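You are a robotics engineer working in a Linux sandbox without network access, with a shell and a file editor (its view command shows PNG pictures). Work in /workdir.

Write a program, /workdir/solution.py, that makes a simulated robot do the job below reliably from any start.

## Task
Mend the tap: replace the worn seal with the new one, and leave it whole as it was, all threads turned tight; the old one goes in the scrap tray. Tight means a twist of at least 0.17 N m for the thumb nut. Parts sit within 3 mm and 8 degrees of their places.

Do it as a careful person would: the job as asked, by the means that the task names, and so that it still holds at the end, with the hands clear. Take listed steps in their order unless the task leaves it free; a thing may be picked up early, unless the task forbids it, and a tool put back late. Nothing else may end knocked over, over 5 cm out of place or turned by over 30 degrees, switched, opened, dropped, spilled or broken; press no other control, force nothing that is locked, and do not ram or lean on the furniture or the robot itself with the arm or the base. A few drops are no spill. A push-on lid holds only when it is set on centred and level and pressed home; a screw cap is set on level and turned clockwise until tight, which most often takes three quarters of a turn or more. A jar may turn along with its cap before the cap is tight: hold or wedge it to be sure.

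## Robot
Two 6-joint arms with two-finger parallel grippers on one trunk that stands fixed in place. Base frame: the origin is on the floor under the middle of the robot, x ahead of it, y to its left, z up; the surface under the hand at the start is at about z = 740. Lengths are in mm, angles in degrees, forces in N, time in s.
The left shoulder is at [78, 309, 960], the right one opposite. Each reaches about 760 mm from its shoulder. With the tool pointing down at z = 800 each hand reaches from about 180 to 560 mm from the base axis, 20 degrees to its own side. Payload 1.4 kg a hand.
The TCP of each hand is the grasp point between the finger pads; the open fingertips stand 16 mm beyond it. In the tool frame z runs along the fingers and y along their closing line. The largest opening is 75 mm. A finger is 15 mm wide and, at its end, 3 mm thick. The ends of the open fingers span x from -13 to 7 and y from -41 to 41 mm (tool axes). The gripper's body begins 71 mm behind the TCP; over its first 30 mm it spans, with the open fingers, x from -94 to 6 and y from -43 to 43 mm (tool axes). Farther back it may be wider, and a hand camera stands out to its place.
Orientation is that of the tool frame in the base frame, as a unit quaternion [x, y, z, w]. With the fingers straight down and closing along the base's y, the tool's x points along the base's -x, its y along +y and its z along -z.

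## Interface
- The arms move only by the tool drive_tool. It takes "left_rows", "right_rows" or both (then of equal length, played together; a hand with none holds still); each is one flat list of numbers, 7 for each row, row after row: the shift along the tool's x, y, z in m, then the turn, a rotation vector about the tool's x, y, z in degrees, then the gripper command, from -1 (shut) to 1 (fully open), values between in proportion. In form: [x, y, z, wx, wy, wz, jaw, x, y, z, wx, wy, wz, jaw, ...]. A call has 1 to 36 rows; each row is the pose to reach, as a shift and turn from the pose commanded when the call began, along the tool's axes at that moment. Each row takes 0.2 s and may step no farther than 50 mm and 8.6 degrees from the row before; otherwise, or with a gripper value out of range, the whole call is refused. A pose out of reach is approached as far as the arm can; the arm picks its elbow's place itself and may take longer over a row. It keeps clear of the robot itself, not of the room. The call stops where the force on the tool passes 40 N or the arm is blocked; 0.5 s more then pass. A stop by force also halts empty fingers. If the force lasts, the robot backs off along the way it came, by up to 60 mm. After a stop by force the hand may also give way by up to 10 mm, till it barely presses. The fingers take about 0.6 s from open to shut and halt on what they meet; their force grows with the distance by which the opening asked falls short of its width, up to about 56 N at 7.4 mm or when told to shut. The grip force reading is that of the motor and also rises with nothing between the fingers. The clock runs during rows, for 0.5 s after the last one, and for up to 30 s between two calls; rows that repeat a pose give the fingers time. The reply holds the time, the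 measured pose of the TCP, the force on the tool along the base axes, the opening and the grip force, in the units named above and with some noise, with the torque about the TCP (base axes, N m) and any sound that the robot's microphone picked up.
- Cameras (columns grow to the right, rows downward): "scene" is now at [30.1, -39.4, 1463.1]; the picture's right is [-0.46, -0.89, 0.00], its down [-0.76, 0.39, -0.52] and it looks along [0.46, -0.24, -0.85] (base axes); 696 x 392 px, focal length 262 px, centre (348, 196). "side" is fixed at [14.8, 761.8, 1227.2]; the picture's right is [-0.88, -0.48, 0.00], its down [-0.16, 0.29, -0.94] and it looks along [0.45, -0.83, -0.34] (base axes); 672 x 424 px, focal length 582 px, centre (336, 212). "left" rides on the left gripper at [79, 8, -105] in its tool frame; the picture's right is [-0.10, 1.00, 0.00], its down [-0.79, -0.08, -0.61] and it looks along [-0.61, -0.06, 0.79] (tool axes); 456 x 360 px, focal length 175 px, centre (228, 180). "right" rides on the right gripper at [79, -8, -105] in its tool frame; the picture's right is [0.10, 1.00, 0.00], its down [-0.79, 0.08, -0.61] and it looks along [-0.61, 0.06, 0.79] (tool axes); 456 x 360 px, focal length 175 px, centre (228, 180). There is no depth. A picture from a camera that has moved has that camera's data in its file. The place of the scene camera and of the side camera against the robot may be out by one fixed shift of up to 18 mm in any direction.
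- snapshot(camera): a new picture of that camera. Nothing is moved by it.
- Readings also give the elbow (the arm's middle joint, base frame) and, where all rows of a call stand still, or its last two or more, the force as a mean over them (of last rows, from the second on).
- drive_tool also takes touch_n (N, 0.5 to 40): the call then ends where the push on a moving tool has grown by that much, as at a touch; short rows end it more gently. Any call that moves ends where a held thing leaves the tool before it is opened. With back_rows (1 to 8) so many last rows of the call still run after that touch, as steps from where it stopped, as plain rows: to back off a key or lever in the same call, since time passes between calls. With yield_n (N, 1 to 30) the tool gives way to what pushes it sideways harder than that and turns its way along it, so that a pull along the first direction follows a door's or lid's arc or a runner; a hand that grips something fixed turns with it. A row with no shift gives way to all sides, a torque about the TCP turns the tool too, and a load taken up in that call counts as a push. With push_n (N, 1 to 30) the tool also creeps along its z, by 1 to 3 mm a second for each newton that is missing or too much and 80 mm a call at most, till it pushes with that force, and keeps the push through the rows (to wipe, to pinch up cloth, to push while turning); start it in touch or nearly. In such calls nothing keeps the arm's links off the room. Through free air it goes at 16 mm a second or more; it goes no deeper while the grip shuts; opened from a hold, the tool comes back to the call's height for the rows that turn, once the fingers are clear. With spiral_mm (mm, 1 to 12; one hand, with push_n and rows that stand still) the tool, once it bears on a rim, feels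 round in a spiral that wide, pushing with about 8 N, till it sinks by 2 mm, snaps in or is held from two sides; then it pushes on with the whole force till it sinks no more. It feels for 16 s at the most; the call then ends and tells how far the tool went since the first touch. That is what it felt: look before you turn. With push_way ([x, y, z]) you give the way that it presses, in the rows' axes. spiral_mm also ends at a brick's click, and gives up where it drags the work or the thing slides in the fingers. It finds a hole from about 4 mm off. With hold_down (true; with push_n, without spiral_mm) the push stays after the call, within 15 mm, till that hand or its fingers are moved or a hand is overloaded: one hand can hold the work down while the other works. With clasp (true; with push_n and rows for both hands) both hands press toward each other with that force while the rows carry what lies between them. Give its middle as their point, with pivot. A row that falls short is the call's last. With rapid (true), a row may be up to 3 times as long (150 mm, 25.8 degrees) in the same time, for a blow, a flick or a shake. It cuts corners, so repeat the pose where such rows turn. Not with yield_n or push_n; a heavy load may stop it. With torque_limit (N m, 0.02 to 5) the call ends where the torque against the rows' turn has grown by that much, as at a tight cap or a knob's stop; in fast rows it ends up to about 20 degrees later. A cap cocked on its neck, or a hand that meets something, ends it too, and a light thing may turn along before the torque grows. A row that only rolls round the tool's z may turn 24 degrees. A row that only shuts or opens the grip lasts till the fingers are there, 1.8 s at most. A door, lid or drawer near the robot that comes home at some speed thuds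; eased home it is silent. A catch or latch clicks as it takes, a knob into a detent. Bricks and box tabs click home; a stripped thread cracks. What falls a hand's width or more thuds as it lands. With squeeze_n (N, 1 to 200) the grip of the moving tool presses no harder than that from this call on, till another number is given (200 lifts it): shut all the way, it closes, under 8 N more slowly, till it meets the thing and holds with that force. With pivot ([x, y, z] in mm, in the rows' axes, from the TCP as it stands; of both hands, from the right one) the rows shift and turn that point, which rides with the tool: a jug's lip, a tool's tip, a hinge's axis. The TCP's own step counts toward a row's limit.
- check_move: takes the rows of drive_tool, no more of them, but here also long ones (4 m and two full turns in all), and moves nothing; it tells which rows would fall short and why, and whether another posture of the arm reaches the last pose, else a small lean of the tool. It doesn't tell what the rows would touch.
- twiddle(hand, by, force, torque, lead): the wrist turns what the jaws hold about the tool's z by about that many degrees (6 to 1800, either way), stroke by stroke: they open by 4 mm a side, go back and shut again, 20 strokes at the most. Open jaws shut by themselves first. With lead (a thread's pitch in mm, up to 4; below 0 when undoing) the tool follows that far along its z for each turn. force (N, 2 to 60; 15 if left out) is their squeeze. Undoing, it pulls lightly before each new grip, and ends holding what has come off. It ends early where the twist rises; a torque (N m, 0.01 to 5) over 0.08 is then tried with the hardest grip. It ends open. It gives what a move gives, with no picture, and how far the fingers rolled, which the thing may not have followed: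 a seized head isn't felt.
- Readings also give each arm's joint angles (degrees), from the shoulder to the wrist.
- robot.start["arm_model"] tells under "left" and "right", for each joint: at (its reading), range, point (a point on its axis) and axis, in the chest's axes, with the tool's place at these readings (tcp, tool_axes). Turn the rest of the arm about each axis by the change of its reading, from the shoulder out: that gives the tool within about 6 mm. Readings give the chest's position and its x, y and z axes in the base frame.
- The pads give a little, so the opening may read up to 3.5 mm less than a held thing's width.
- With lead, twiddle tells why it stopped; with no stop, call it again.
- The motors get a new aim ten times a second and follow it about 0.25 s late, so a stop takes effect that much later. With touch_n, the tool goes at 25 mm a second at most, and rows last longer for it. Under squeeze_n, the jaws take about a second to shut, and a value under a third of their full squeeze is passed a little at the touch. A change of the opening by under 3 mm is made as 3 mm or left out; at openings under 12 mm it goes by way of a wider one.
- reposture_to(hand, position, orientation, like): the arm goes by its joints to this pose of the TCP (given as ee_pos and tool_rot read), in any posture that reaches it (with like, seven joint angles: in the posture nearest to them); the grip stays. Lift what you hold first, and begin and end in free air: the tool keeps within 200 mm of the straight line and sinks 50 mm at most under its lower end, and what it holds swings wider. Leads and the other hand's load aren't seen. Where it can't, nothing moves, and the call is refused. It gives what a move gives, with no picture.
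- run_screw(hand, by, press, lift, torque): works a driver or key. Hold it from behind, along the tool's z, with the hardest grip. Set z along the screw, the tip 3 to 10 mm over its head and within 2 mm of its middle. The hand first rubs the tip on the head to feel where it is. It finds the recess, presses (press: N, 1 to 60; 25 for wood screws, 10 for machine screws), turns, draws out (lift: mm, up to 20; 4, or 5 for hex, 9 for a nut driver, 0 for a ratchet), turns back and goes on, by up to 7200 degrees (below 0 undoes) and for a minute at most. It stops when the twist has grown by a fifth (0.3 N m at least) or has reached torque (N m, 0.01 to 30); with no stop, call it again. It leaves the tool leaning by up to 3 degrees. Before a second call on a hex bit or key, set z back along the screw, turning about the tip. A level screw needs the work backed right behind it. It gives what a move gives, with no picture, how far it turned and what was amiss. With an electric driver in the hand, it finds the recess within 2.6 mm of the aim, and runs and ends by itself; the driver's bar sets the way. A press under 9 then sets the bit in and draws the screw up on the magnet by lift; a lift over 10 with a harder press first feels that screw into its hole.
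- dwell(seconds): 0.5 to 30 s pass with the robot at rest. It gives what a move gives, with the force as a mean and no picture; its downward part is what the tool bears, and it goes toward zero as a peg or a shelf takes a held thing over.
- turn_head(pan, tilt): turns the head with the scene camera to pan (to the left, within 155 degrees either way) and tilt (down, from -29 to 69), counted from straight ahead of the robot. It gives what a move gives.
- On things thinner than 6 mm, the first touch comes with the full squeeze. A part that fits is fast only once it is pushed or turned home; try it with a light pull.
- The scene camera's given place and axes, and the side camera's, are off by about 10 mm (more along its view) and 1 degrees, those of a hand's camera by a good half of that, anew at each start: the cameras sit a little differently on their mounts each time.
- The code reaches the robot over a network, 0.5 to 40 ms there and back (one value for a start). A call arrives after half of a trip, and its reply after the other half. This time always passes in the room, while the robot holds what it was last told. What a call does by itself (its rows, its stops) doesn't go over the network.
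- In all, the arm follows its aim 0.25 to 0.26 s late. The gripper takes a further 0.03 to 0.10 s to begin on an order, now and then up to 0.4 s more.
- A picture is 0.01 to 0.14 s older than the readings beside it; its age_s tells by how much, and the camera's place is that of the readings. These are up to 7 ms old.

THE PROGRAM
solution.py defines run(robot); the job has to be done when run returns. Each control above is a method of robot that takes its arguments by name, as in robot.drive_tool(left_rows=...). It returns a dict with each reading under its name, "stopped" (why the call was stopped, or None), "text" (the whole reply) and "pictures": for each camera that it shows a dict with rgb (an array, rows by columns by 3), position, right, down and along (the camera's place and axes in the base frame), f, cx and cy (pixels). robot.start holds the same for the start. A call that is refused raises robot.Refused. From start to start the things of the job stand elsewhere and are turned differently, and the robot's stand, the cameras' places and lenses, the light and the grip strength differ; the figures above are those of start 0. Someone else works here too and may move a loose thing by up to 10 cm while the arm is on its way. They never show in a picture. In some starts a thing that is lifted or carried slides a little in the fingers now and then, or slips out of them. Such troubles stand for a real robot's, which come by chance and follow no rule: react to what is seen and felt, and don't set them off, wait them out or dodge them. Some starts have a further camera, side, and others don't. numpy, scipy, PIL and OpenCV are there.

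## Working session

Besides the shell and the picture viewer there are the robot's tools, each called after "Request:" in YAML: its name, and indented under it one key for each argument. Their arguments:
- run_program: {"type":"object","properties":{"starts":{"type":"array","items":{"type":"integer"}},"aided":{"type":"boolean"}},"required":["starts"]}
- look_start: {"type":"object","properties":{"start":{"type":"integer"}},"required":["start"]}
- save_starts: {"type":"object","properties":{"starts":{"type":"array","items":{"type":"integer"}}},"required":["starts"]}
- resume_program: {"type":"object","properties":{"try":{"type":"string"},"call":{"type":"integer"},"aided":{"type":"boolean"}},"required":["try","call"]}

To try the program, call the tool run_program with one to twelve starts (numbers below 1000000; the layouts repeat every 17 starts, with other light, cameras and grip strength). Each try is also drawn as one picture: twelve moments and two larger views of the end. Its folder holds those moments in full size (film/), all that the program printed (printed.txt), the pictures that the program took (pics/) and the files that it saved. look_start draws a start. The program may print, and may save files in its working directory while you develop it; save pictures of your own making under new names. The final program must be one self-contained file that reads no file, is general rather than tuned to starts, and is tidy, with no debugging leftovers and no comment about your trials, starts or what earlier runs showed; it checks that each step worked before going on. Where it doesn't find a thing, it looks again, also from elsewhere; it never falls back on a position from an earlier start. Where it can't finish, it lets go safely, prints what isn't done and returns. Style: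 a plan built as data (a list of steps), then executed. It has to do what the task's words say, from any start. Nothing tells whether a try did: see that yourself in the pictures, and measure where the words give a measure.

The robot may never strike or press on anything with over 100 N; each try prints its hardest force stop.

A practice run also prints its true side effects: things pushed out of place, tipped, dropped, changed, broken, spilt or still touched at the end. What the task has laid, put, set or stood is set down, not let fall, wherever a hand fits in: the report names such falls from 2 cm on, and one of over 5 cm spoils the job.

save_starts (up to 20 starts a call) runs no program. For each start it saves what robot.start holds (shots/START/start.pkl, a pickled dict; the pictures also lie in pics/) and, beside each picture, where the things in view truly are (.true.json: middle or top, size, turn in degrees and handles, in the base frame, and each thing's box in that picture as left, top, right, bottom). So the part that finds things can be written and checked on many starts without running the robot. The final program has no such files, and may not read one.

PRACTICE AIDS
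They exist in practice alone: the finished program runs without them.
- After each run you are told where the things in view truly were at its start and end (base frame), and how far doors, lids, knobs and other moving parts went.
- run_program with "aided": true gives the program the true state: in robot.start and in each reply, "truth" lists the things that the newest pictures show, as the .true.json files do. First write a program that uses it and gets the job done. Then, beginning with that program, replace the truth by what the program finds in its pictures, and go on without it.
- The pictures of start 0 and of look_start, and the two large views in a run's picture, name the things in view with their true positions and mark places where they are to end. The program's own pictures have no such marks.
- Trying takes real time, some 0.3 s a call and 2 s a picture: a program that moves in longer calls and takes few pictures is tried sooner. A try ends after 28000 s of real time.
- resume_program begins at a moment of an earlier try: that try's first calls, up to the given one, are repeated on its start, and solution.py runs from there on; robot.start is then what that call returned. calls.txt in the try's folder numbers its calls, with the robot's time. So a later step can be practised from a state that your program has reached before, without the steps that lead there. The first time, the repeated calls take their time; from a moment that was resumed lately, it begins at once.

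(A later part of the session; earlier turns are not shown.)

```bash
cd /workdir && cat src/d_arm.py src/e_rig.py
```

```text
# ---------------------------------------------------------------- arms

PLAY = np.array([0.18, 0.08, 0.03, 0.02, 0.07, 0.07])  # how far each link trails its motor's reading
FRICTION = np.array([0.32, 1.15, 0.75, 0.65, 0.6, 0.55]) + PLAY  # how far each link trails its command
SLIP = np.array([0.12, 0.16, 0.2, 0.2, 0.12, 0.15])  # how unevenly each joint comes to rest
STIFFNESS = np.array([80.0, 50, 100, 9.5, 8.5, 10])  # N m a radian
LAG = np.array([0, 0, 0, 0.6, 0.6, 0.6])  # by how many rows the wrist follows later than the arm
SHOULDER = np.eye(6)[1]
WIDEST = 75.0


class Arm:
    """One arm: its kinematics, and moves in the board's frame that lead each joint by its friction."""

    def __init__(self, rig, side, index):
        start = rig.robot.start
        model = start['arm_model'][side]
        chest = pose(start['chest position'], np.transpose(start['chest axes']))
        self.rig, self.robot, self.side = rig, rig.robot, side
        self.sign = 1 if side == 'left' else -1
        self.errors = slice(6 * index, 6 * index + 6)
        self.used = [i for i, (low, high) in enumerate(model['range']) if high > low]
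        self.zero = np.array(model['at'])[self.used]
        self.limits = np.array(model['range'])[self.used]
        self.pivots = apply(chest, np.array(model['point'])[self.used])
        axes = np.array(model['axis'])[self.used] @ chest[:3, :3].T
        self.axes = axes / norm(axes)[:, None]
        tool_axes = Rotation.from_matrix(np.transpose(model['tool_axes'])).as_matrix()
        self.home = chest @ pose(model['tcp'], tool_axes) @ PADS
        self.q, self.slack = np.array(start[side + '_joint angles'], float)[self.used], np.zeros(6)
        self.note(start)
        self.command = self.forward(self.q)[0]
        self.mount_read = inv(Picture(start['pictures'][side]).read) @ self.forward(self.q)[0]
        self.mount, self.mount_score = self.mount_read, 0.0
        self.trail = np.c_[np.zeros(6), FRICTION, np.ones(6)]  # each joint's sag, friction and give under load
        self.trail_spread = np.array([np.diag([0.4, 0.25 * f, 0.25]) ** 2 for f in FRICTION])
        self.trusted = self.trail.copy()  # the same, from before the hand last came near anything
        self.way, self.turned = np.zeros(6), self.q
        self.stale = False  # whether a stop has left the commanded pose in doubt
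        self.load = 0.0
        self.jaw = WIDEST
        self.travel = np.zeros(6)

    # ---- kinematics in the base frame

    def forward(self, q):
        """The hand's pose at these joint angles, and its nudge for a degree of each joint."""
        T, axes, pivots = np.eye(4), [], []
        for axis, pivot, angle in zip(self.axes, self.pivots, q - self.zero):
            axes.append(T[:3, :3] @ axis)
            pivots.append(apply(T, pivot))
            R = rot(axis * angle)
            T = T @ pose(pivot - R @ pivot, R)
        T = T @ self.home
        return T, np.c_[np.radians(np.cross(axes, T[:3, 3] - pivots)), axes].T

    def inverse(self, goal, q):
        """The joint angles near q that come nearest to the goal, and how far off they stay."""
        for _ in range(40):
            T, J = self.forward(q)
            miss = gap(goal, T)
            if norm(miss) < 0.02:
                break
            step = np.linalg.solve(J.T @ J + 1e-3 * np.eye(6), J.T @ miss)
            q = q + step * min(1, 15 / np.abs(step).max())
        return q, norm(miss)

    def read(self, motors):
        self.q = np.clip(self.q, motors - PLAY, motors + PLAY)
        self.slack = self.q - motors

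    def note(self, reply):
        q = np.array(reply[self.side + '_joint angles'], float)[self.used]
        T, J = self.forward(q)
        tcp = (T @ inv(PADS))[:3, 3]
        fine = J[:3].T @ np.linalg.solve(J[:3] @ J[:3].T + 10 * np.eye(3), reply[self.side + '_ee_pos'] - tcp)
        self.read(q + fine)
        self.opening = float(reply[self.side + '_opening'])
        self.force = np.array(reply[self.side + '_force'], float)
        self.torque = np.array(reply[self.side + '_torque'], float)

    # ---- poses in the board's frame

    @property
    def error(self):
        return self.rig.state[self.errors]

    def pose_at(self, q):
        return inv(self.rig.board) @ self.forward(q + self.error)[0]

    @property
    def pose(self):
        return self.pose_at(self.q)

    def joints(self, T, near=None):
        """The readings at which the hand truly is at T, or None."""
        near = np.array([-self.heading(T), 35, 80, 35, 90, 0]) if near is None else near + self.error
        q, miss = self.inverse(self.rig.board @ T, near)
        inside = (q > self.limits[:, 0] + 3) & (q < self.limits[:, 1] - 3)
        return q - self.error if miss < 0.02 and inside.all() and q[2] > 22 else None

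    def must_reach(self, T, near):
        q = self.joints(T, near)
        if q is None:
            raise Trouble(f'the {self.side} hand cannot reach its goal')
        return q

    def reaches(self, *poses):
        """Whether the hand gets to all these poses with the elbow well bent."""
        return all(q is not None and q[2] > 38 for q in map(self.joints, poses))

    def offset(self, T):
        return T[:2, 3] - apply(inv(self.rig.board), self.pivots[0])[:2]

    def heading(self, T):
        """The direction from the arm's base to a pose."""
        return np.degrees(np.arctan2(*self.offset(T)[::-1]))

    # ---- moves

    def burden(self, q, way):
        """For each joint, what its sag, its friction and its give are multiplied by."""
        levers = np.degrees(self.forward(q)[1][2]) / 1000
        strain = 1 + SHOULDER * 1.5 * (np.abs(levers) - 0.45)
        return np.c_[np.ones(6), way * strain, np.degrees(levers * self.load / STIFFNESS)]

    def drive(self, q, way):
        """The command that draws the joints to q, each coming this way."""
        return q + (self.burden(q, way) * self.trail).sum(1)

    def learn(self, command, moved):
        """Improve what is known of the joints from where they came to rest in free air, or stuck."""
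        if self.stale:
            return
        surprise = np.clip(command - self.drive(self.q, self.way), -1, 1)
        stuck = ~moved & (surprise * self.way > 0.2)
        self.trail_spread[stuck, 0, 0] += 0.3 * surprise[stuck] ** 2
        for j in np.flatnonzero(moved | stuck):
            h, P = self.burden(self.q, self.way)[j], self.trail_spread[j]
            gain = P @ h / (h @ P @ h + SLIP[j] ** 2)
            self.trail[j] += gain * surprise[j]
            P -= np.outer(gain, h @ P)

    def send(self, commands, jaw=None, **options):
        """Set the fingers to an opening, then play joint commands as rows."""
        jaw = self.jaw if jaw is None else jaw
        pace = 3 if options.get('rapid') else 1
        poses = [self.command] * (jaw != self.jaw)
        poses += between([self.command] + [self.forward(q)[0] for q in commands], 46 * pace, 8.5 * pace)
        for first in range(0, len(poses), 36):
            frame, numbers = PADS @ inv(self.command), []
            for T in poses[first:first + 36]:
                step = frame @ T @ inv(PADS)
                numbers += [*(step[:3, 3] / 1000), *rotvec(step), 2 * jaw / WIDEST - 1]
            before = self.q
            reply = self.robot.drive_tool(**{self.side + '_rows': [float(x) for x in numbers]}, **options)
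            self.note(reply)
            self.command, self.jaw = T, jaw
            self.travel += np.abs(self.q - before)
            self.trail_spread[:, 0, 0] += np.minimum(0.004 * norm(self.q - before), 0.25) ** 2
            if reply['stopped']:
                self.way, self.stale = np.zeros(6), True
                self.command = self.forward(self.q - self.slack)[0]
                raise Stopped(f"the {self.side} hand was stopped: {reply['stopped']}")

    def reset(self, T):
        """Go by the joints to a pose in the base frame; from then on the commanded pose is known."""
        tcp = T @ inv(PADS)
        like = np.zeros(7)
        like[self.used] = self.q
        self.note(self.robot.reposture_to(hand=self.side, position=tcp[:3, 3].tolist(), like=like.tolist(),
                                          orientation=Rotation.from_matrix(tcp[:3, :3]).as_quat().tolist()))
        self.command, self.way, self.stale = T, np.zeros(6), False

    def route(self, poses, step, turn, since):
        """Joint angles along straight lines through the poses."""
        path, q = [], since
        for T in between([self.pose_at(since), *poses], step, turn):
            q = self.must_reach(T, q)
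            path.append(q)
        return path

    def lead(self, path, since):
        """The commands that draw the joints along a path against friction and lag, and then hold its end."""
        commands, at, around = [], since, [since, *path, path[-1]]
        for last, q, coming in zip(around, path, around[2:]):
            moves = np.abs(q - at) > 0.15
            way = np.where(moves, np.sign(q - at), self.way)
            self.turned = np.where(way != self.way, at, self.turned)
            self.way, at = way, np.where(moves, q, at)
            commands.append(self.drive(q, way) + LAG * (coming - last) / 2)
        return commands + [self.drive(path[-1], self.way)]

    def follow(self, paths, jaw=None, free=True, **options):
        """Run along paths of joint angles, pausing after each; free tells that the hand ends in free air."""
        before, since, commands = self.q, self.q, []
        for path in paths:
            commands += self.lead(path, since)
            since = path[-1]
        self.send(commands + commands[-1:], jaw, **options)
        self.q = self.q - (self.way != 0) * (self.slack + self.way * PLAY)
        if free:
            self.learn(commands[-1], ((self.q - self.turned) * self.way > 0.4) & (np.abs(self.q - before) > 0.4))

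    def move(self, *poses, step=25.0, turn=5.0, **options):
        """Move along straight lines through the poses."""
        self.follow(self.legs(poses, step, turn), **options)

    def legs(self, poses, step, turn):
        paths = []
        for T in poses:
            paths.append(self.route([T], step, turn, paths[-1][-1] if paths else self.q))
        return paths

    def swung(self, T, rise):
        """Where the hand gets from T when the shoulder alone lifts it by rise."""
        q = self.must_reach(T, self.q)
        return self.pose_at(q + SHOULDER * rise / self.forward(q)[1][2, 1])

    def dip(self, depth):
        """Lower the hand by the shoulder alone, which keeps it on a known line."""
        self.way = SHOULDER.copy()
        fall = -SHOULDER * depth / self.forward(self.q)[1][2, 1]
        self.send([self.drive(self.q + share * fall, self.way) for share in (0.25, 0.5, 0.75, 1, 1)])

    def grip(self, jaw, **options):
        """Set the fingers while the joints rest in the middle of their friction."""
        self.way = np.zeros(6)
        self.send([self.drive(self.q, 0)])
        self.send([self.drive(self.q, 0)], jaw, **options)

    def settle(self, goal, within, height, yaw=2.0, point=(0, 0, 0), tries=6):
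        """Bring a point of the hand to where it is at the goal, moving as few joints as will do."""
        scale = 1 / np.array([within, within, height, 1.2, 1.2, yaw])
        offset = pose(point)
        urge = np.zeros(6)
        for _ in range(tries):
            miss = gap(goal @ offset, self.pose @ offset) * scale
            if max(norm(miss[:2]), abs(miss[2]), norm(miss[3:5]), abs(miss[5])) < 1:
                return True
            J = both(inv(self.rig.board)) @ self.forward(self.q + self.error)[1]
            J[:3] += np.radians(np.cross(J[3:].T, self.pose[:3, :3] @ offset[:3, 3])).T
            J *= scale[:, None]
            choices = [(norm(miss) ** 2, ())]
            for joints in map(list, itertools.chain(*(itertools.combinations(range(6), n) for n in range(1, 7)))):
                step = np.zeros(6)
                step[joints] = np.linalg.lstsq(J[:, joints], miss, rcond=None)[0]
                cost = norm(miss - J @ step) ** 2 + np.sum((J * SLIP)[:, joints] ** 2)
                choices.append((cost, tuple(step)))
            step = np.array(min(choices)[1])
            if not step.any():
                return True
            before, way = self.q, np.sign(step)
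            urge = np.where(way == self.way, urge, 0)
            self.way, self.turned = way, before
            command = self.drive(self.q + step + way * urge, way)
            self.send([command] * 3)
            moved = (self.q - before) * way
            self.learn(command, moved > 0.25)
            urge = np.where((way != 0) & (moved < 0.08), urge + 0.2, 0)
        return False


# ---------------------------------------------------------------- what is known

UPRIGHT = (0, 0, 0)


@dataclass
class Kind:
    """How a sort of thing looks and how it is taken."""
    solids: list
    size: float  # its footprint in square mm
    turns: int  # after how many degrees it looks the same again; 0 if it is round
    tint: str = None  # the colour by which a small thing is picked out
    rests: tuple = (UPRIGHT,)  # the turns after which it can come to lie
    topple: float = 40  # from how far off such a rest it falls into it
    point: tuple = (0, 0, 0)  # the point of it that comes between the pads
    pad: tuple = (0, 0, 0)  # the point of the hand that comes there
    floor: float = 2  # how far the fingertips stay above its underside
    sides: tuple = None  # the only headings from which it can be taken
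    width: float = 0
    gape: float = 0
    squeeze: float = 200
    weight: float = 0
    play: float = 0.6  # how far off its middle it may sit in the tap
    sink: float = 2.5  # how far past its entry it goes without a push
    push: tuple = (3, 9)  # the least and the greatest force with which it is pressed home
    pull: float = 10  # the greatest force with which it is drawn out
    loose: tuple = None  # how well its pose in the tap is known, if that helps to tell where a hand is
    parking: tuple = (-80, 130)  # where it is best put aside, on the left half of the board

    def __post_init__(self):
        self.points = np.vstack([solid.points for solid in self.solids])
        self.height = self.points[:, 2].max()

    def span(self, T):
        """How low and how high it reaches at a pose."""
        heights = apply(T, self.points)[:, 2]
        return heights.min(), heights.max()

    def lying(self, site, R):
        """Its pose when it lies over a point of its support, turned by R."""
        x, y, _ = R @ self.points.mean(0)
        return pose(site - np.array([x, y, self.span(pose(R=R))[0] - self.span(np.eye(4))[0]]), R)

    def hold(self, yaw, tilt, T=np.eye(4)):
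        """The hand's pose in the thing's frame, when it takes the thing at T with its fingers closing level."""
        hand = hand_pose(apply(T, self.point), yaw, tilt) @ inv(pose(self.pad))
        lowest = apply(hand @ inv(PADS), [(x, 0, FINGERTIP) for x in FINGER[0][1:3]])[:, 2].min()
        return inv(T) @ raised(hand, max(0, self.span(T)[0] + self.floor - lowest))


SEAL_KIND = dict(rests=(UPRIGHT, (0, 90, 0)), point=(0, 0, 5), pad=(1.7, 0, 7), floor=5.2, width=36, gape=52,
                 squeeze=45, play=0, sink=-1, push=(18, 30), pull=22)
KINDS = {
    'stand': Kind(STAND, 16500, 180),
    'tray': Kind(TRAY, 9000, 180),
    'nut': Kind(NUT, 450, 0, 'brass', rests=(UPRIGHT, (0, 39, 0), (0, 90, 0), (0, 180, 0)), topple=19,
                point=(0, 0, 11), floor=2.5, width=24, gape=42, squeeze=45, weight=0.4,
                loose=(0.15, 0.15, 0.8, 0.3, 0.3, 0.01), parking=(-90, 175)),
    'flange': Kind(FLANGE, 5000, 180, rests=(UPRIGHT, (0, 106, 0), (134, 0, 0)), point=(0, 0, 38), width=18, gape=42,
                   weight=3.0, loose=(0.5, 0.5, 0.15, 0.1, 0.1, 0.6), parking=(75, 140)),
    'body': Kind(BODY, 3200, 360, rests=(UPRIGHT, (180, 0, 0)), point=(-5.5, 0, 18), sides=(90, -90), width=58,
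                 gape=WIDEST, weight=3.6, parking=(0, 145)),
    'new seal': Kind(SEAL, 750, 0, 'white', **SEAL_KIND),
    'worn seal': Kind(SEAL, 750, 0, 'brass', **SEAL_KIND),
}
LOOSE_BOARD = (1.5, 1.5, 0.3, 0.05, 0.05, 0.05)
LOOSE_STAND = (0.1, 0.1, 0.1, 0.03, 0.03, 0.03)
FIRST_DOUBTS = np.r_[np.tile([1.0, 2, 3, 3, 2, 2], 2), 12, 12, 10, 2, 2, 1.5, 1]


class Part:
    """A loose thing. Its place is its pose in the frame of its holder: a hand, a part or (None) the board.

    home is its pose in the whole tap, entry the height at which it meets the studs or its seat.
    """

    def __init__(self, name, kind, place, holder=None, home=None, entry=None):
        self.name, self.kind, self.solids = name, KINDS[kind], KINDS[kind].solids
        self.place, self.holder, self.home, self.entry = place, holder, home, entry

    @property
    def pose(self):
        return self.place if self.holder is None else self.holder.pose @ self.place

    @property
    def tipped(self):
        return lean_of(self.pose) > 25

    @property
    def top(self):
        return self.kind.span(self.pose)[1]

    @property
    def gripped(self):
        return isinstance(self.holder, Arm) and self.holder.opening > self.kind.width - 8

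    def put(self, T, holder):
        self.place, self.holder = T if holder is None else inv(holder.pose) @ T, holder


class Rig:
    """The arms, the parts, and a Kalman filter over the joints' reading errors, the board and the stand."""

    BOARD_AT, STAND_AT = slice(12, 16), slice(16, 19)

    def __init__(self, robot):
        self.robot = robot
        self.state = np.zeros(19)
        self.spread = np.diag(np.square(FIRST_DOUBTS))
        self.arms = self.left, self.right = Arm(self, 'left', 0), Arm(self, 'right', 1)
        self.stand = Part('stand', 'stand', np.eye(4))
        self.tray = Part('tray', 'tray', None)
        parts = [self.stand, self.tray, Part('new seal', 'new seal', None, None, flat(0, 0, 46), 48.5)]
        parts += [Part(name, kind, home, self.stand, home, entry) for name, kind, home, entry in [
            ('worn seal', 'worn seal', flat(0, 0, 46), 48.5), ('body', 'body', flat(0, 0, 50), STUD_TOP),
            ('flange', 'flange', flat(0, 0, 84), STUD_TOP), ('left nut', 'nut', flat(*STUDS[0], 93), STUD_TOP),
            ('right nut', 'nut', flat(*STUDS[1], 93), STUD_TOP)]]
        self.parts = {part.name: part for part in parts}

    def believe(self, state):
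        self.state = state
        x, y, yaw = state[self.STAND_AT]
        self.stand.place = flat(x, y, 0, yaw)

    @property
    def board(self):
        return flat(*self.state[self.BOARD_AT])

    def view(self, arm):
        """The board's pose in the frame of a hand's camera."""
        return arm.mount @ inv(arm.pose)

    def others(self, *but):
        return [part for part in self.parts.values() if part not in but and part.place is not None]

    def mounted(self):
        return [part for part in self.others() if part.holder is self.stand]

    def things(self, view, *but):
        """What may hide something in a picture."""
        return ([(part.solids, view @ part.pose) for part in self.others(*but)]
                + [(fingers(arm.opening), view @ arm.pose) for arm in self.arms])

    def snapshot(self, camera):
        return Picture(self.robot.snapshot(camera=camera)['pictures'][camera])

    def sight(self, pic, arm, part, loose):
        """Correct the filter by the edges of a part or (None) the board, which may be off its place by loose."""
        def expected():
            return self.view(arm) if part is None else self.view(arm) @ part.pose

        guess, state, J = expected(), self.state, np.zeros((6, 19))
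        for i in [*range(19)[arm.errors], *range(12, 19)]:
            self.believe(state + 0.01 * np.eye(19)[i])
            J[:, i] = gap(expected(), guess) / 0.01
        self.believe(state)
        spread = J @ self.spread @ J.T + spread_of(loose, self.view(arm))
        fit = best_fit(pic, BOARD if part is None else part.solids, guess, spread, self.things(self.view(arm), part))
        if fit.score > (0.5 if part in (None, self.stand) else 0.65):
            kalman = self.spread @ J.T @ np.linalg.inv(spread)
            for _ in range(3):
                self.believe(state + kalman @ (gap(fit.T, expected()) + J @ (self.state - state)))
            after = np.linalg.inv(np.linalg.inv(spread) + 0.3 * fit.gain)
            self.spread = self.spread - kalman @ (spread - after) @ kalman.T
        return fit

    def look(self, arm):
        """Take a picture with a hand's camera and learn from it where the hand truly is."""
        pic = self.snapshot(arm.side)
        arm.read(arm.inverse(pic.read @ arm.mount_read, arm.q)[0])
        drift = np.minimum(0.03 * arm.travel, 0.8) + 0.1 * np.minimum(arm.travel + 0.5, 1.2)
        arm.travel = np.zeros(6)
        state, spread, trials = self.state, self.spread, []
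        for doubt, shove, cost in (0, 0.1, 0), (0.7, 0.1, 0.02), (0.7, 5, 0.06):
            self.believe(state)
            self.spread = spread.copy()
            self.spread[arm.errors, arm.errors] += np.diag((doubt + drift) ** 2)
            self.spread[self.STAND_AT, self.STAND_AT] += np.diag([1, 1, 0.25]) * shove ** 2
            fits = [self.sight(pic, arm, None, LOOSE_BOARD), self.sight(pic, arm, self.stand, LOOSE_STAND)]
            score = sum(fit.score * fit.count for fit in fits) / max(sum(fit.count for fit in fits), 1)
            trials.append((score - cost, self.state, self.spread))
            if score > 0.82:
                break
        pic.score, state, self.spread = max(trials, key=lambda trial: trial[0])
        self.believe(state)
        for part in self.mounted():
            if part.kind.loose:
                self.sight(pic, arm, part, part.kind.loose)
        return pic

    def calibrate(self, arm, pic):
        """Find where the wide open fingers are in the camera's frame; gives the score."""
        spread = spread_of([3, 3, 3, 0.4, 0.4, 0.4], np.eye(3))
        shifts = itertools.product((0, -8, 8), (0, -6, 6), (0, -10, 10))
        fits = [Fit(pic, fingers(WIDEST), pose(shift) @ arm.mount_read, spread) for shift in shifts]
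        best = max(fits, key=lambda fit: fit.score)
        best = Fit(pic, fingers(WIDEST), pose(best.T[:3, 3], arm.mount_read[:3, :3]), spread)
        if best.score > arm.mount_score - 0.05:
            arm.mount, arm.mount_score = best.T, best.score
            arm.travel += 10
        return best.score

    def locate(self, part, pic, view, guess, spread, method=best_fit):
        """Fit a part near a guess with this covariance, both in the board's frame; gives its pose and the score."""
        others = self.things(view, part, self.tray if part.holder is self.tray else None)
        fit = method(pic, part.solids, view @ guess, both(view) @ spread @ both(view).T, others)
        T = inv(view) @ fit.T
        return T, fit.score * min(fit.count / 20, 1)

    def blots(self, pic, view, part=None):
        """What a picture shows beside the known things: on the board, or anywhere near if the part sought is brass."""
        but = [other for other in self.parts.values() if part and part in (other, other.holder)]
        camera = inv(view)
        rays = pic.ray(np.moveaxis(np.indices(pic.size), 0, -1).swapaxes(0, 1)) @ camera[:3, :3].T
        P = camera[:2, 3] - rays[..., :2] * camera[2, 3] / np.minimum(rays[..., 2:], -1e-3)
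        board = uncovered(pic, self.things(view, *but)) & (np.abs(P) < (127, 347)).all(-1)
        if board.sum() < 500:
            return []
        green = greenness(pic.image)
        filled = board & (green < 0.5 * np.median(green[board]))
        if part and part.kind.tint == 'brass':
            alike = [(other.solids, view @ other.pose) for other in self.others(part) if other.kind.tint == 'brass']
            filled |= brassy(pic.image) & uncovered(pic, alike) & (np.abs(P + (50, 0)) < (210, 450)).all(-1)
        _, _, stats, middles = cv2.connectedComponentsWithStats(np.uint8(filled))
        blots = [Blot(pic, view, *blot) for blot in zip(middles[1:], stats[1:, cv2.CC_STAT_AREA]) if blot[1] > 12]
        return [blot for blot in blots if blot.area > 130]

    def search(self, part, pic, view, rests=None):
        """Look for a part that stands on the board, or lies anywhere in these ways; gives the score and its pose."""
        kind, relief, matches = part.kind, Relief(self.others(part), 0), []
        riders = [(other.solids, view @ other.pose) for other in self.others() if other.holder is part]
        for blot in self.blots(pic, view, part):
            if not (0.45 if kind.tint else 0.2) * kind.size < blot.area < 3 * kind.size:
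                continue
            levels = np.unique(relief.height) if rests and kind.tint else []
            levels = [z for z in levels if abs(relief.room(blot.point(z + 10)[None]) - 10) < 0.1] or [0]
            for z, rest in itertools.product(levels, rests or [UPRIGHT]):
                turns = 360 if norm(rest) % 180 else kind.turns
                site = blot.point(z + 10) - 10 * UP
                poses = [kind.lying(site, rot(yaw * UP) @ rot(rest)) for yaw in range(0, turns or 1, 10)]
                turned = [sweep(pic, part.solids, view, T, 5 if kind.tint else 36, riders) for T in poses]
                matches += [(*match, turns) for match in sorted(turned, key=lambda match: -match[0])[:4]]
        best = 0.0, None
        for _, guess, turns in sorted(matches, key=lambda match: -match[0])[:12]:
            spread = np.diag(np.square([2.5, 2.5, 0.5, 0.2, 0.2, 5 if turns else 0.01]))
            T, score = self.locate(part, pic, view, guess, spread)
            if score > best[0] and tinted(pic, kind, view @ T):
                best = score, nudge(guess, gap(T, guess) * (1, 1, 0, 0, 0, 1))
        return best


def tinted(pic, kind, T):
    """Whether a small thing at T in the camera's frame has its colour."""
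    inside = apply(T, 0.75 * kind.points + 0.25 * kind.points.mean(0))
    red, green, blue = np.median(pic.sample(pic.project(inside)[None])[0], 0)
    if kind.tint == 'brass':
        return red > 1.6 * blue and 0.55 * red < green < 1.5 * red
    return kind.tint is None or (red < 1.6 * blue and green < 1.3 * red and red > 35)
```

```bash
cd /workdir && cat src/f_hands.py
```

```text
# ---------------------------------------------------------------- finding, taking and putting

BENCH = 752.0  # about the height of the board's top, which is then measured
TRAY_FLOOR = 4.0
TALLEST = 58.0  # no loose part is taller; a hand stays above this till it has seen what lies below
CARRY = 118.0  # the height at which a part clears the studs
SWINGS = np.array([0, 15, -15, 30, -30, 45, -45, 60, -60, 75, -75])


class Hands(Rig):
    """Finding, taking, carrying and setting down."""

    def __init__(self, robot):
        super().__init__(robot)
        self.lost = {}  # the parts that are missing, and where they last were

    # ---- finding

    def overview(self):
        """A picture of the head camera past the resting hands, and the board's pose in that camera's frame."""
        for arm in self.arms:
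            self.rest(arm)
        for pan, tilt in (0, 50), (15, 42), (-15, 58):
            self.robot.turn_head(pan=pan, tilt=tilt)
            pic = self.snapshot('scene')
            rows, columns = np.nonzero((greenness(pic.image) > 0.25) & (pic.image[..., 1] > 1.1 * pic.image[..., 2]))
            rays = pic.ray(np.c_[columns, rows]) @ pic.read[:3, :3].T
            P = pic.read[:2, 3] + rays[:, :2] * (BENCH - pic.read[2, 3]) / np.minimum(rays[:, 2:], -0.01)
            P = P[(P[:, 0] > 100) & (norm(P) < 1000)]
            if len(P) > 3000:
                P = P[(np.abs(P - np.median(P, 0)) < (220, 520)).all(1)]
                view = inv(pic.read) @ flat(*np.percentile(P, (1, 99), 0).mean(0), BENCH)
                fit = Fit(pic, BOARD, view, spread_of([20, 30, 12, 1, 1, 3], view))
                if fit.score > 0.5:
                    return pic, fit.T
        raise Trouble('the board is not in sight')

    def find(self, part, pic, view, rests=None):
        """Look in a picture for a part; gives whether it is there."""
        score, T = self.search(part, pic, view, rests)
        if score < 0.52:
            return False
        part.put(T @ flat(0, 0, 0, 180 * (part.kind.turns == 180 and abs(yaw_of(T)) > 90)), None)
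        return True

    def find_tap(self):
        """Find the board and the stand with the head camera; gives its picture and the board's pose in it."""
        pic, view = self.overview()
        if not self.find(self.stand, pic, view):
            raise Trouble('the tap is not in sight')
        board, stand = pic.read @ view, self.stand.pose
        self.believe(np.r_[self.state[:12], board[:3, 3], yaw_of(board), stand[:2, 3], yaw_of(stand)])
        self.spread = np.diag(np.square(FIRST_DOUBTS))
        return pic, view

    def find_fallen(self, part, pic, view):
        """Look whether a part has fallen into the tap or into the tray."""
        places = [] if part.home is None else [(self.stand, part.home, (0.5, 0.5, 3)),
                                               (self.stand, raised(part.home, 7), (0.5, 0.5, 3)),
                                               (self.tray, flat(0, 0, TRAY_FLOOR), (12, 15, 1))]
        before = part.holder, part.place
        for holder, place, doubt in (place for place in places if place[0].place is not None):
            part.holder, part.place = holder, place
            T, score = self.locate(part, pic, view, part.pose, np.diag(np.square([*doubt, 0.2, 0.2, 0.2])))
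            if score > 0.72 and tinted(pic, part.kind, view @ T):
                part.put(flat(*T[:3, 3], yaw_of(T)), holder)
                return True
        part.holder, part.place = before
        return False

    def lose(self, part):
        """Note that a part is missing; till it is found, the hands keep clear of its place in the tap."""
        self.lost.setdefault(part, None if part.place is None else part.pose[:3, 3])
        part.holder, part.place = None, None
        if part.home is not None:
            part.holder, part.place = self.stand, flat(*part.home[:2, 3], part.entry)

    def sites(self, part):
        """Where to look for a missing part: where it last was, where the head sees it, then all over the board."""
        if self.lost[part] is not None:
            yield self.lost[part]
        score, T = self.search(part, *self.overview(), part.kind.rests)
        if score > 0.5:
            yield T[:3, 3]
        yield from np.array([(x, y, 0) for x in (-80, 70) for y in (270, 130, 0, -130, -270)], float)

    def peer(self, site, swing=0):
        """Hold a hand over a site; gives its picture and the board's pose in it, or None if no hand gets there."""
        T, relief = pose(site), Relief(self.others(), 12, TALLEST)
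        for arm in sorted(self.arms, key=lambda arm: norm(arm.offset(T))):
            jaw = None if self.load_of(arm) else WIDEST
            for tilt in (5, 20, 35):
                hand = hand_pose(site, arm.heading(T) + swing, tilt)
                hand = raised(hand, 10 - relief.room(apply(hand, self.cloud(arm, jaw))))
                if arm.reaches(hand):
                    self.travel(arm, hand, jaw)
                    return self.look(arm), self.view(arm)
        return None

    def identify(self, part):
        """Tell how a part lies by looking at it from three sides; gives whether it is there."""
        finds, axis = {rest: [] for rest in part.kind.rests}, [(0, 0, 0), (0, 0, part.kind.height)]
        for sight in filter(None, (self.peer(part.pose[:3, 3], swing) for swing in (40, -40, 0))):
            for rest in finds:
                score, T = self.search(part, *sight, [rest])
                finds[rest] += [(score, T)] * int(score > 0.5)
        merits = [(sum(max(other - norm(apply(T, axis) - apply(U, axis)).mean() / 40, 0) for other, U in found), T)
                  for found in finds.values() for _, T in found]
        merit, T = max(merits, key=lambda merit: merit[0], default=(0, None))
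        if merit > 0.65:
            part.put(T, None)
        return merit > 0.65

    def seek(self, part):
        """Look for a missing part till a hand has seen it from near."""
        for sight in filter(None, map(self.peer, self.sites(part))):
            if self.find_fallen(part, *sight) or self.find(part, *sight, part.kind.rests) and self.identify(part):
                del self.lost[part]
                return
            self.lose(part)
        raise Trouble(f'the {part.name} is nowhere to be seen')

    def scan(self, pic, view):
        """Find again what someone has moved, if a picture shows a thing where none should be."""
        blots = self.blots(pic, view)
        for part in self.others(self.stand):
            if part.holder is None and any(norm(blot.point(10) - part.pose[:3, 3]) < 150
                                           and blot.area > 0.25 * part.kind.size + 150 for blot in blots):
                score, T = self.search(part, pic, view)
                if score > 0.72 and norm(gap(T, part.pose)[:2]) > 15:
                    part.put(T, None)

    def observe(self, part, arm, doubt):
        """Look at a part that is not in the hand; gives how far it is from where it was believed to be."""
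        before, pic = part.pose, self.look(arm)
        if pic.score < 0.45:
            raise Lost(self.stand)
        self.scan(pic, self.view(arm))
        doubt, height = (0.3 + part.kind.play, 1.5) if part.holder is self.stand else (doubt, 0.5)
        turn = doubt if part.kind.turns or part.tipped else 0.01
        T, score = self.locate(part, pic, self.view(arm), part.pose,
                               np.diag(np.square([doubt, doubt, height, 0.2, 0.2, turn])))
        if score >= (0.55 if part.holder is None else 0.4):
            part.put(nudge(part.pose, gap(T, part.pose) * (1, 1, 1, 0, 0, 1)), part.holder)
        elif part.holder is not self.stand:
            raise Lost(part)
        return norm(gap(part.pose, before) * (1, 1, 0, 1, 1, bool(part.kind.turns)))

    def inspect(self, part, z=None):
        """See how a part lies in the fingers; z is its height, where it rests on something. Gives the picture."""
        arm = part.holder
        self.check_hold(part)
        pic, fits = self.look(arm), []
        for doubt, cost in (0.3 if z is None else 1.5, 0), (2.5, 0.05), (6.0, 0.1):
            spread = spread_of([doubt, 0.6, doubt, 0.6, 1.5 * doubt + 0.3, 0.6], arm.pose)
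            spread[5, 5] += doubt ** 2 if part.kind.turns else 0
            lever = np.eye(6)
            lever[:3, 3:] = np.radians(np.cross(np.eye(3), part.pose[:3, 3] - arm.pose[:3, 3])).T
            spread, guess = lever @ spread @ lever.T, part.pose
            if z is not None:
                gain = spread[2] / (spread[2, 2] + 0.1)
                guess, spread = nudge(guess, gain * (z - guess[2, 3])), spread - np.outer(gain, spread[2])
            T, score = self.locate(part, pic, self.view(arm), guess, spread)
            fits.append((score - cost, T))
            if score > 0.8:
                break
        score, T = max(fits, key=lambda fit: fit[0])
        if score > 0.55:
            part.put(T, arm)
        return pic

    def check_hold(self, part):
        if not part.gripped:
            raise Lost(part)

    # ---- planning

    def holds(self, part, goals, tilts):
        """The ways to take a part where it is, the easiest first: an arm, and its hand's pose in the part's frame."""
        T, kind, options = part.pose, part.kind, []
        relief, cloud = Relief(self.others(part), 6), hand_cloud(kind.gape)
        for arm in filter(goals.get, goals):
            ahead, far = arm.heading(T) - yaw_of(T), max(norm(arm.offset(T)), norm(arm.offset(goals[arm][0])))
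            for yaw, tilt in itertools.product(kind.sides or ahead + SWINGS, tilts):
                effort = abs(tilt - 20) / 10 + abs(wrapped(yaw - ahead)) / 40 + far / 40
                options.append((effort, arm, kind.hold(yaw, tilt)))
        for _, arm, hold in sorted(options, key=lambda option: option[0]):
            if self.workable(arm, T, hold, relief, cloud):
                yield arm, hold

    def workable(self, arm, T, hold, relief, cloud, swing=100):
        """Whether the open hand has room round a part at T, and reaches it there and high above it."""
        hand = T @ hold
        return (abs(wrapped(yaw_of(hand) - arm.heading(hand))) < swing and relief.room(apply(hand, cloud)) > 0.5
                and arm.reaches(hand, raised(hand, CARRY - T[2, 3])))

    def spots(self, part, near):
        """Free places on the board for a part, the best first."""
        tight, wide = (Relief(self.others(part), margin) for margin in (18, 40))
        options = []
        for x, y in itertools.product(range(-90, 91, 15), range(-315, 316, 15)):
            for yaw in (0, 90, -90) if part.kind.turns else (0,):
                P = apply(flat(x, y, 0, yaw), part.kind.points[::4])
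                if (np.abs(P[:, :2]) < (112, 332)).all() and tight.under(P).max() <= 0:
                    crowding = 120 * np.mean(wide.under(P) > 0)
                    options.append((norm(np.subtract((x, y), near)) + crowding + abs(yaw) / 3, (x, y, 0, yaw)))
        return [flat(*spot) for _, spot in sorted(options)]

    def fitting(self, part, arm, hold, goals, relief, swing=100, yaws=None):
        """The first of the goals at which a part in this hold can be put; a round part is turned to suit the hand."""
        cloud = hand_cloud(part.kind.gape)
        for goal in goals:
            turns = np.array(yaws or arm.heading(goal) + SWINGS) - yaw_of(goal @ hold)
            for turn in [0] if part.kind.turns else turns:
                if self.workable(arm, goal @ flat(0, 0, 0, turn), hold, relief, cloud, swing):
                    return goal @ flat(0, 0, 0, turn)
        return None

    def plan(self, part, goals, tilts=range(10, 41, 5), yaws=None, ignore=None):
        """An arm, a hold and a goal for moving a part, or None; goals holds the poses to choose from for each arm."""
        relief = Relief(self.others(part, ignore), 6)
        holds = list(itertools.islice(self.holds(part, goals, tilts), 40))
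        for swing, (arm, hold) in itertools.product((65, 100), holds):
            goal = self.fitting(part, arm, hold, goals[arm], relief, swing, yaws)
            if goal is not None:
                return arm, hold, goal
        return None

    def plan_righting(self, part):
        """An arm, a hold and a goal that turn a fallen part toward its feet as far as a hand can, or None."""
        T, kind, options, tilts = part.pose, part.kind, [], range(-40, 41, 10)
        relief, cloud = Relief(self.others(part), 6), hand_cloud(kind.gape)
        rests, leaning = norm(np.array(kind.rests)), np.degrees(np.arctan2(T[1, 2], T[0, 2]))
        for arm in self.arms:
            yaws = arm.heading(T) + SWINGS[:7] if lean_of(T) > 170 else (leaning, leaning + 180)
            spots = self.spots(part, apply(inv(self.board), (380, arm.sign * 230, BENCH))[:2])[:24:4]
            for yaw, first in itertools.product(yaws, tilts):
                hold = kind.hold(yaw, first, T)
                if (min(solid.distance(apply(hold, cloud)).min() for solid in part.solids) > 1
                        and self.workable(arm, T, hold, relief, cloud)):
                    for last in tilts:
                        off = np.abs(rests - lean_of(hand_pose(UPRIGHT, 0, last) @ inv(hold)))
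                        effort = rests[off.argmin()] + off.min() / 3 + (abs(first - 15) + abs(last - 15)) / 8
                        options += [(effort, arm, hold, last, spot) for spot in spots if off.min() < kind.topple]
        for _, arm, hold, last, spot in sorted(options, key=lambda option: option[0]):
            goal = kind.lying(spot[:3, 3], (hand_pose(UPRIGHT, arm.heading(spot), last) @ inv(hold))[:3, :3])
            if self.workable(arm, goal, hold, relief, cloud):
                return arm, hold, goal
        return None

    # ---- moving

    def load_of(self, arm):
        return next((part for part in self.parts.values() if part.holder is arm), None)

    def cloud(self, arm, jaw=None):
        """Points all over a hand and what it holds, in the hand's frame."""
        load = self.load_of(arm)
        hand = hand_cloud(max(arm.opening, jaw or 0))
        return hand if load is None else np.vstack([hand, apply(load.place, load.kind.points)])

    def resting(self, arm):
        """Where a hand waits, in the base frame."""
        return hand_pose((290, arm.sign * 380, 970), 0, 10)

    def rest(self, arm):
        if norm(gap(self.board @ arm.pose, self.resting(arm))[:3]) > 50:
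            self.cross(arm, inv(self.board) @ self.resting(arm))

    def travel(self, arm, goal, jaw=None):
        """Send the other hand out of the way, and go to a pose."""
        self.rest(self.right if arm is self.left else self.left)
        self.cross(arm, goal, jaw)

    def hover(self, arm, goal, jaw=None):
        """Travel to a pose, or to so far above it that no loose part can be in the way."""
        lowest = apply(goal, self.cloud(arm, jaw))[:, 2].min()
        self.travel(arm, raised(goal, max(0, TALLEST + 10 - lowest)), jaw)

    def cross(self, arm, goal, jaw=None):
        """Go up, across and down to a pose, high enough to clear all that stands on the board."""
        if arm.stale:
            self.withdraw(arm)
        start, cloud = arm.pose, self.cloud(arm, jaw)
        if norm(gap(goal, start)) < 15:
            return arm.move(goal, step=8, jaw=jaw)
        aside = hand_pose((-90, arm.sign * 150, 0), -20 * arm.sign, 25)
        for margin, vias in itertools.product((12, 6), ([], [aside])):
            relief = Relief(self.others(self.load_of(arm)), margin, TALLEST)
            for z in np.arange(min(start[2, 3], goal[2, 3]), 240, 10):
                way = [raised(T, max(0, z - T[2, 3])) for T in (start, *vias, goal)]
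                if all(relief.room(apply(T, cloud)) > 0.7 * margin for T in [way[0], *between(way, 10, 5)]):
                    try:
                        arm.legs([*way, goal], 25, 10)
                    except Trouble:
                        break
                    if z > start[2, 3] + 1:
                        arm.move(way[0], step=15)
                    arm.move(*way[1:], *[goal][:int(z > goal[2, 3] + 1)], jaw=jaw)
                    arm.trusted = arm.trail.copy()
                    return
        raise Trouble(f'the {arm.side} hand finds no free way')

    def crowded(self, part, T, hold):
        """Whether something stands where a part at T, or the open hand round it, would be."""
        relief = Relief(self.others(part, self.stand, *self.mounted()), 2, -6)
        return relief.room(apply(T, np.vstack([part.kind.points, apply(hold, hand_cloud(part.kind.gape))]))) < 0

    def take(self, part, arm, hold):
        """Take hold of a part and lift it free; gives False, with nothing touched, if things are found moved."""
        def over(clear):
            return raised(part.pose @ hold, part.top + clear - (part.pose @ hold)[2, 3])

        kind = part.kind
        self.hover(arm, over(28), kind.gape)
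        if self.observe(part, arm, 6) > 15 or self.crowded(part, part.pose, hold):
            return False
        arm.move(over(14), step=10)
        if self.observe(part, arm, 2) > 8:
            return False
        arm.settle(over(14), 2.5, 3)
        arm.move(raised(part.pose @ hold, 4), step=6, free=False)
        if self.observe(part, arm, 2) > 8:
            return False
        arm.settle(arm.swung(part.pose @ hold, 4), 1.0, 1.5)
        arm.settle(part.pose @ hold, 1.5, 0.9, tries=3)
        if norm(gap(arm.pose, part.pose @ hold)[:3]) > 4.5:
            raise Trouble(f'the fingers do not get round the {part.name}')
        arm.grip(0, squeeze_n=kind.squeeze)
        if abs(arm.opening - kind.width + 2) > 5:
            raise Trouble(f'the fingers missed the {part.name}')
        mounted, z = part.holder is self.stand, part.pose[2, 3]
        part.put(part.pose, arm)
        part.place[1, 3] -= apply(part.place, kind.point)[1]
        self.inspect(part, z)
        self.lift(part, part.entry + 10 if mounted else z + 20)
        return True

    def lift(self, part, z):
        """Draw a held part straight up to a height, pulling harder while it stays."""
        arm = part.holder
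        goal = raised(arm.pose, z - part.pose[2, 3])
        for pull in (0, 2, 4, 7, 10, 14, 18, 22):
            arm.load = part.kind.weight + pull
            arm.move(goal, step=4, free=False)
            self.check_hold(part)
            if part.pose[2, 3] > z - 7:
                arm.load = part.kind.weight
                return arm.move(raised(goal, 4), step=4)
            if pull >= part.kind.pull:
                break
        raise Trouble(f'the {part.name} does not come free')

    def release(self, part, holder, z):
        """Let go of a part that rests at the height z, and rise off it."""
        arm, T, top = part.holder, part.pose, part.top
        arm.load = 0.0
        arm.grip(part.kind.gape)
        part.put(flat(*T[:2, 3], z, yaw_of(T)), holder)
        arm.move(raised(arm.pose, top + 18 - arm.pose[2, 3]), step=8)

    def set_down(self, part, goal, holder=None):
        """Carry a held part to a pose, lower it till it rests and let go."""
        arm = part.holder
        self.inspect(part)
        self.hover(arm, raised(goal, 20) @ inv(part.place))
        self.scan(self.inspect(part), self.view(arm))
        if holder is None and self.crowded(part, goal, inv(part.place)):
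            raise Trouble(f'the place for the {part.name} is taken')
        arm.move(raised(goal, 20) @ inv(part.place), step=12)
        self.inspect(part)
        arm.move(raised(goal, 5) @ inv(part.place), step=5, free=False)
        arm.load = 0.0
        arm.move(raised(goal, -2.5) @ inv(part.place), step=2.5, free=False)
        self.check_hold(part)
        self.release(part, holder, goal[2, 3])
        if lean_of(goal) < 5:
            self.observe(part, arm, 4)
        else:
            self.lose(part)
            self.seek(part)

    def withdraw(self, arm):
        """Raise a hand clear of the work, with the part that it holds if that is free."""
        part, arm.trail = self.load_of(arm), arm.trusted.copy()
        if part is not None:
            try:
                self.check_hold(part)
                self.lift(part, max(CARRY, part.pose[2, 3]))
            except Trouble:
                if part.gripped:
                    self.release(part, self.stand, part.pose[2, 3])
                else:
                    self.lose(part)
        if self.load_of(arm) is None:
            arm.load = 0.0
            if arm.jaw == 0 and arm.opening > 5:
                arm.grip(min(arm.opening + 12, WIDEST))
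            if arm.pose[2, 3] < 160:
                arm.move(raised(arm.pose, 170 - arm.pose[2, 3]), step=10)
        if arm.stale:
            arm.reset(arm.forward(arm.drive(arm.q, 0))[0])
```

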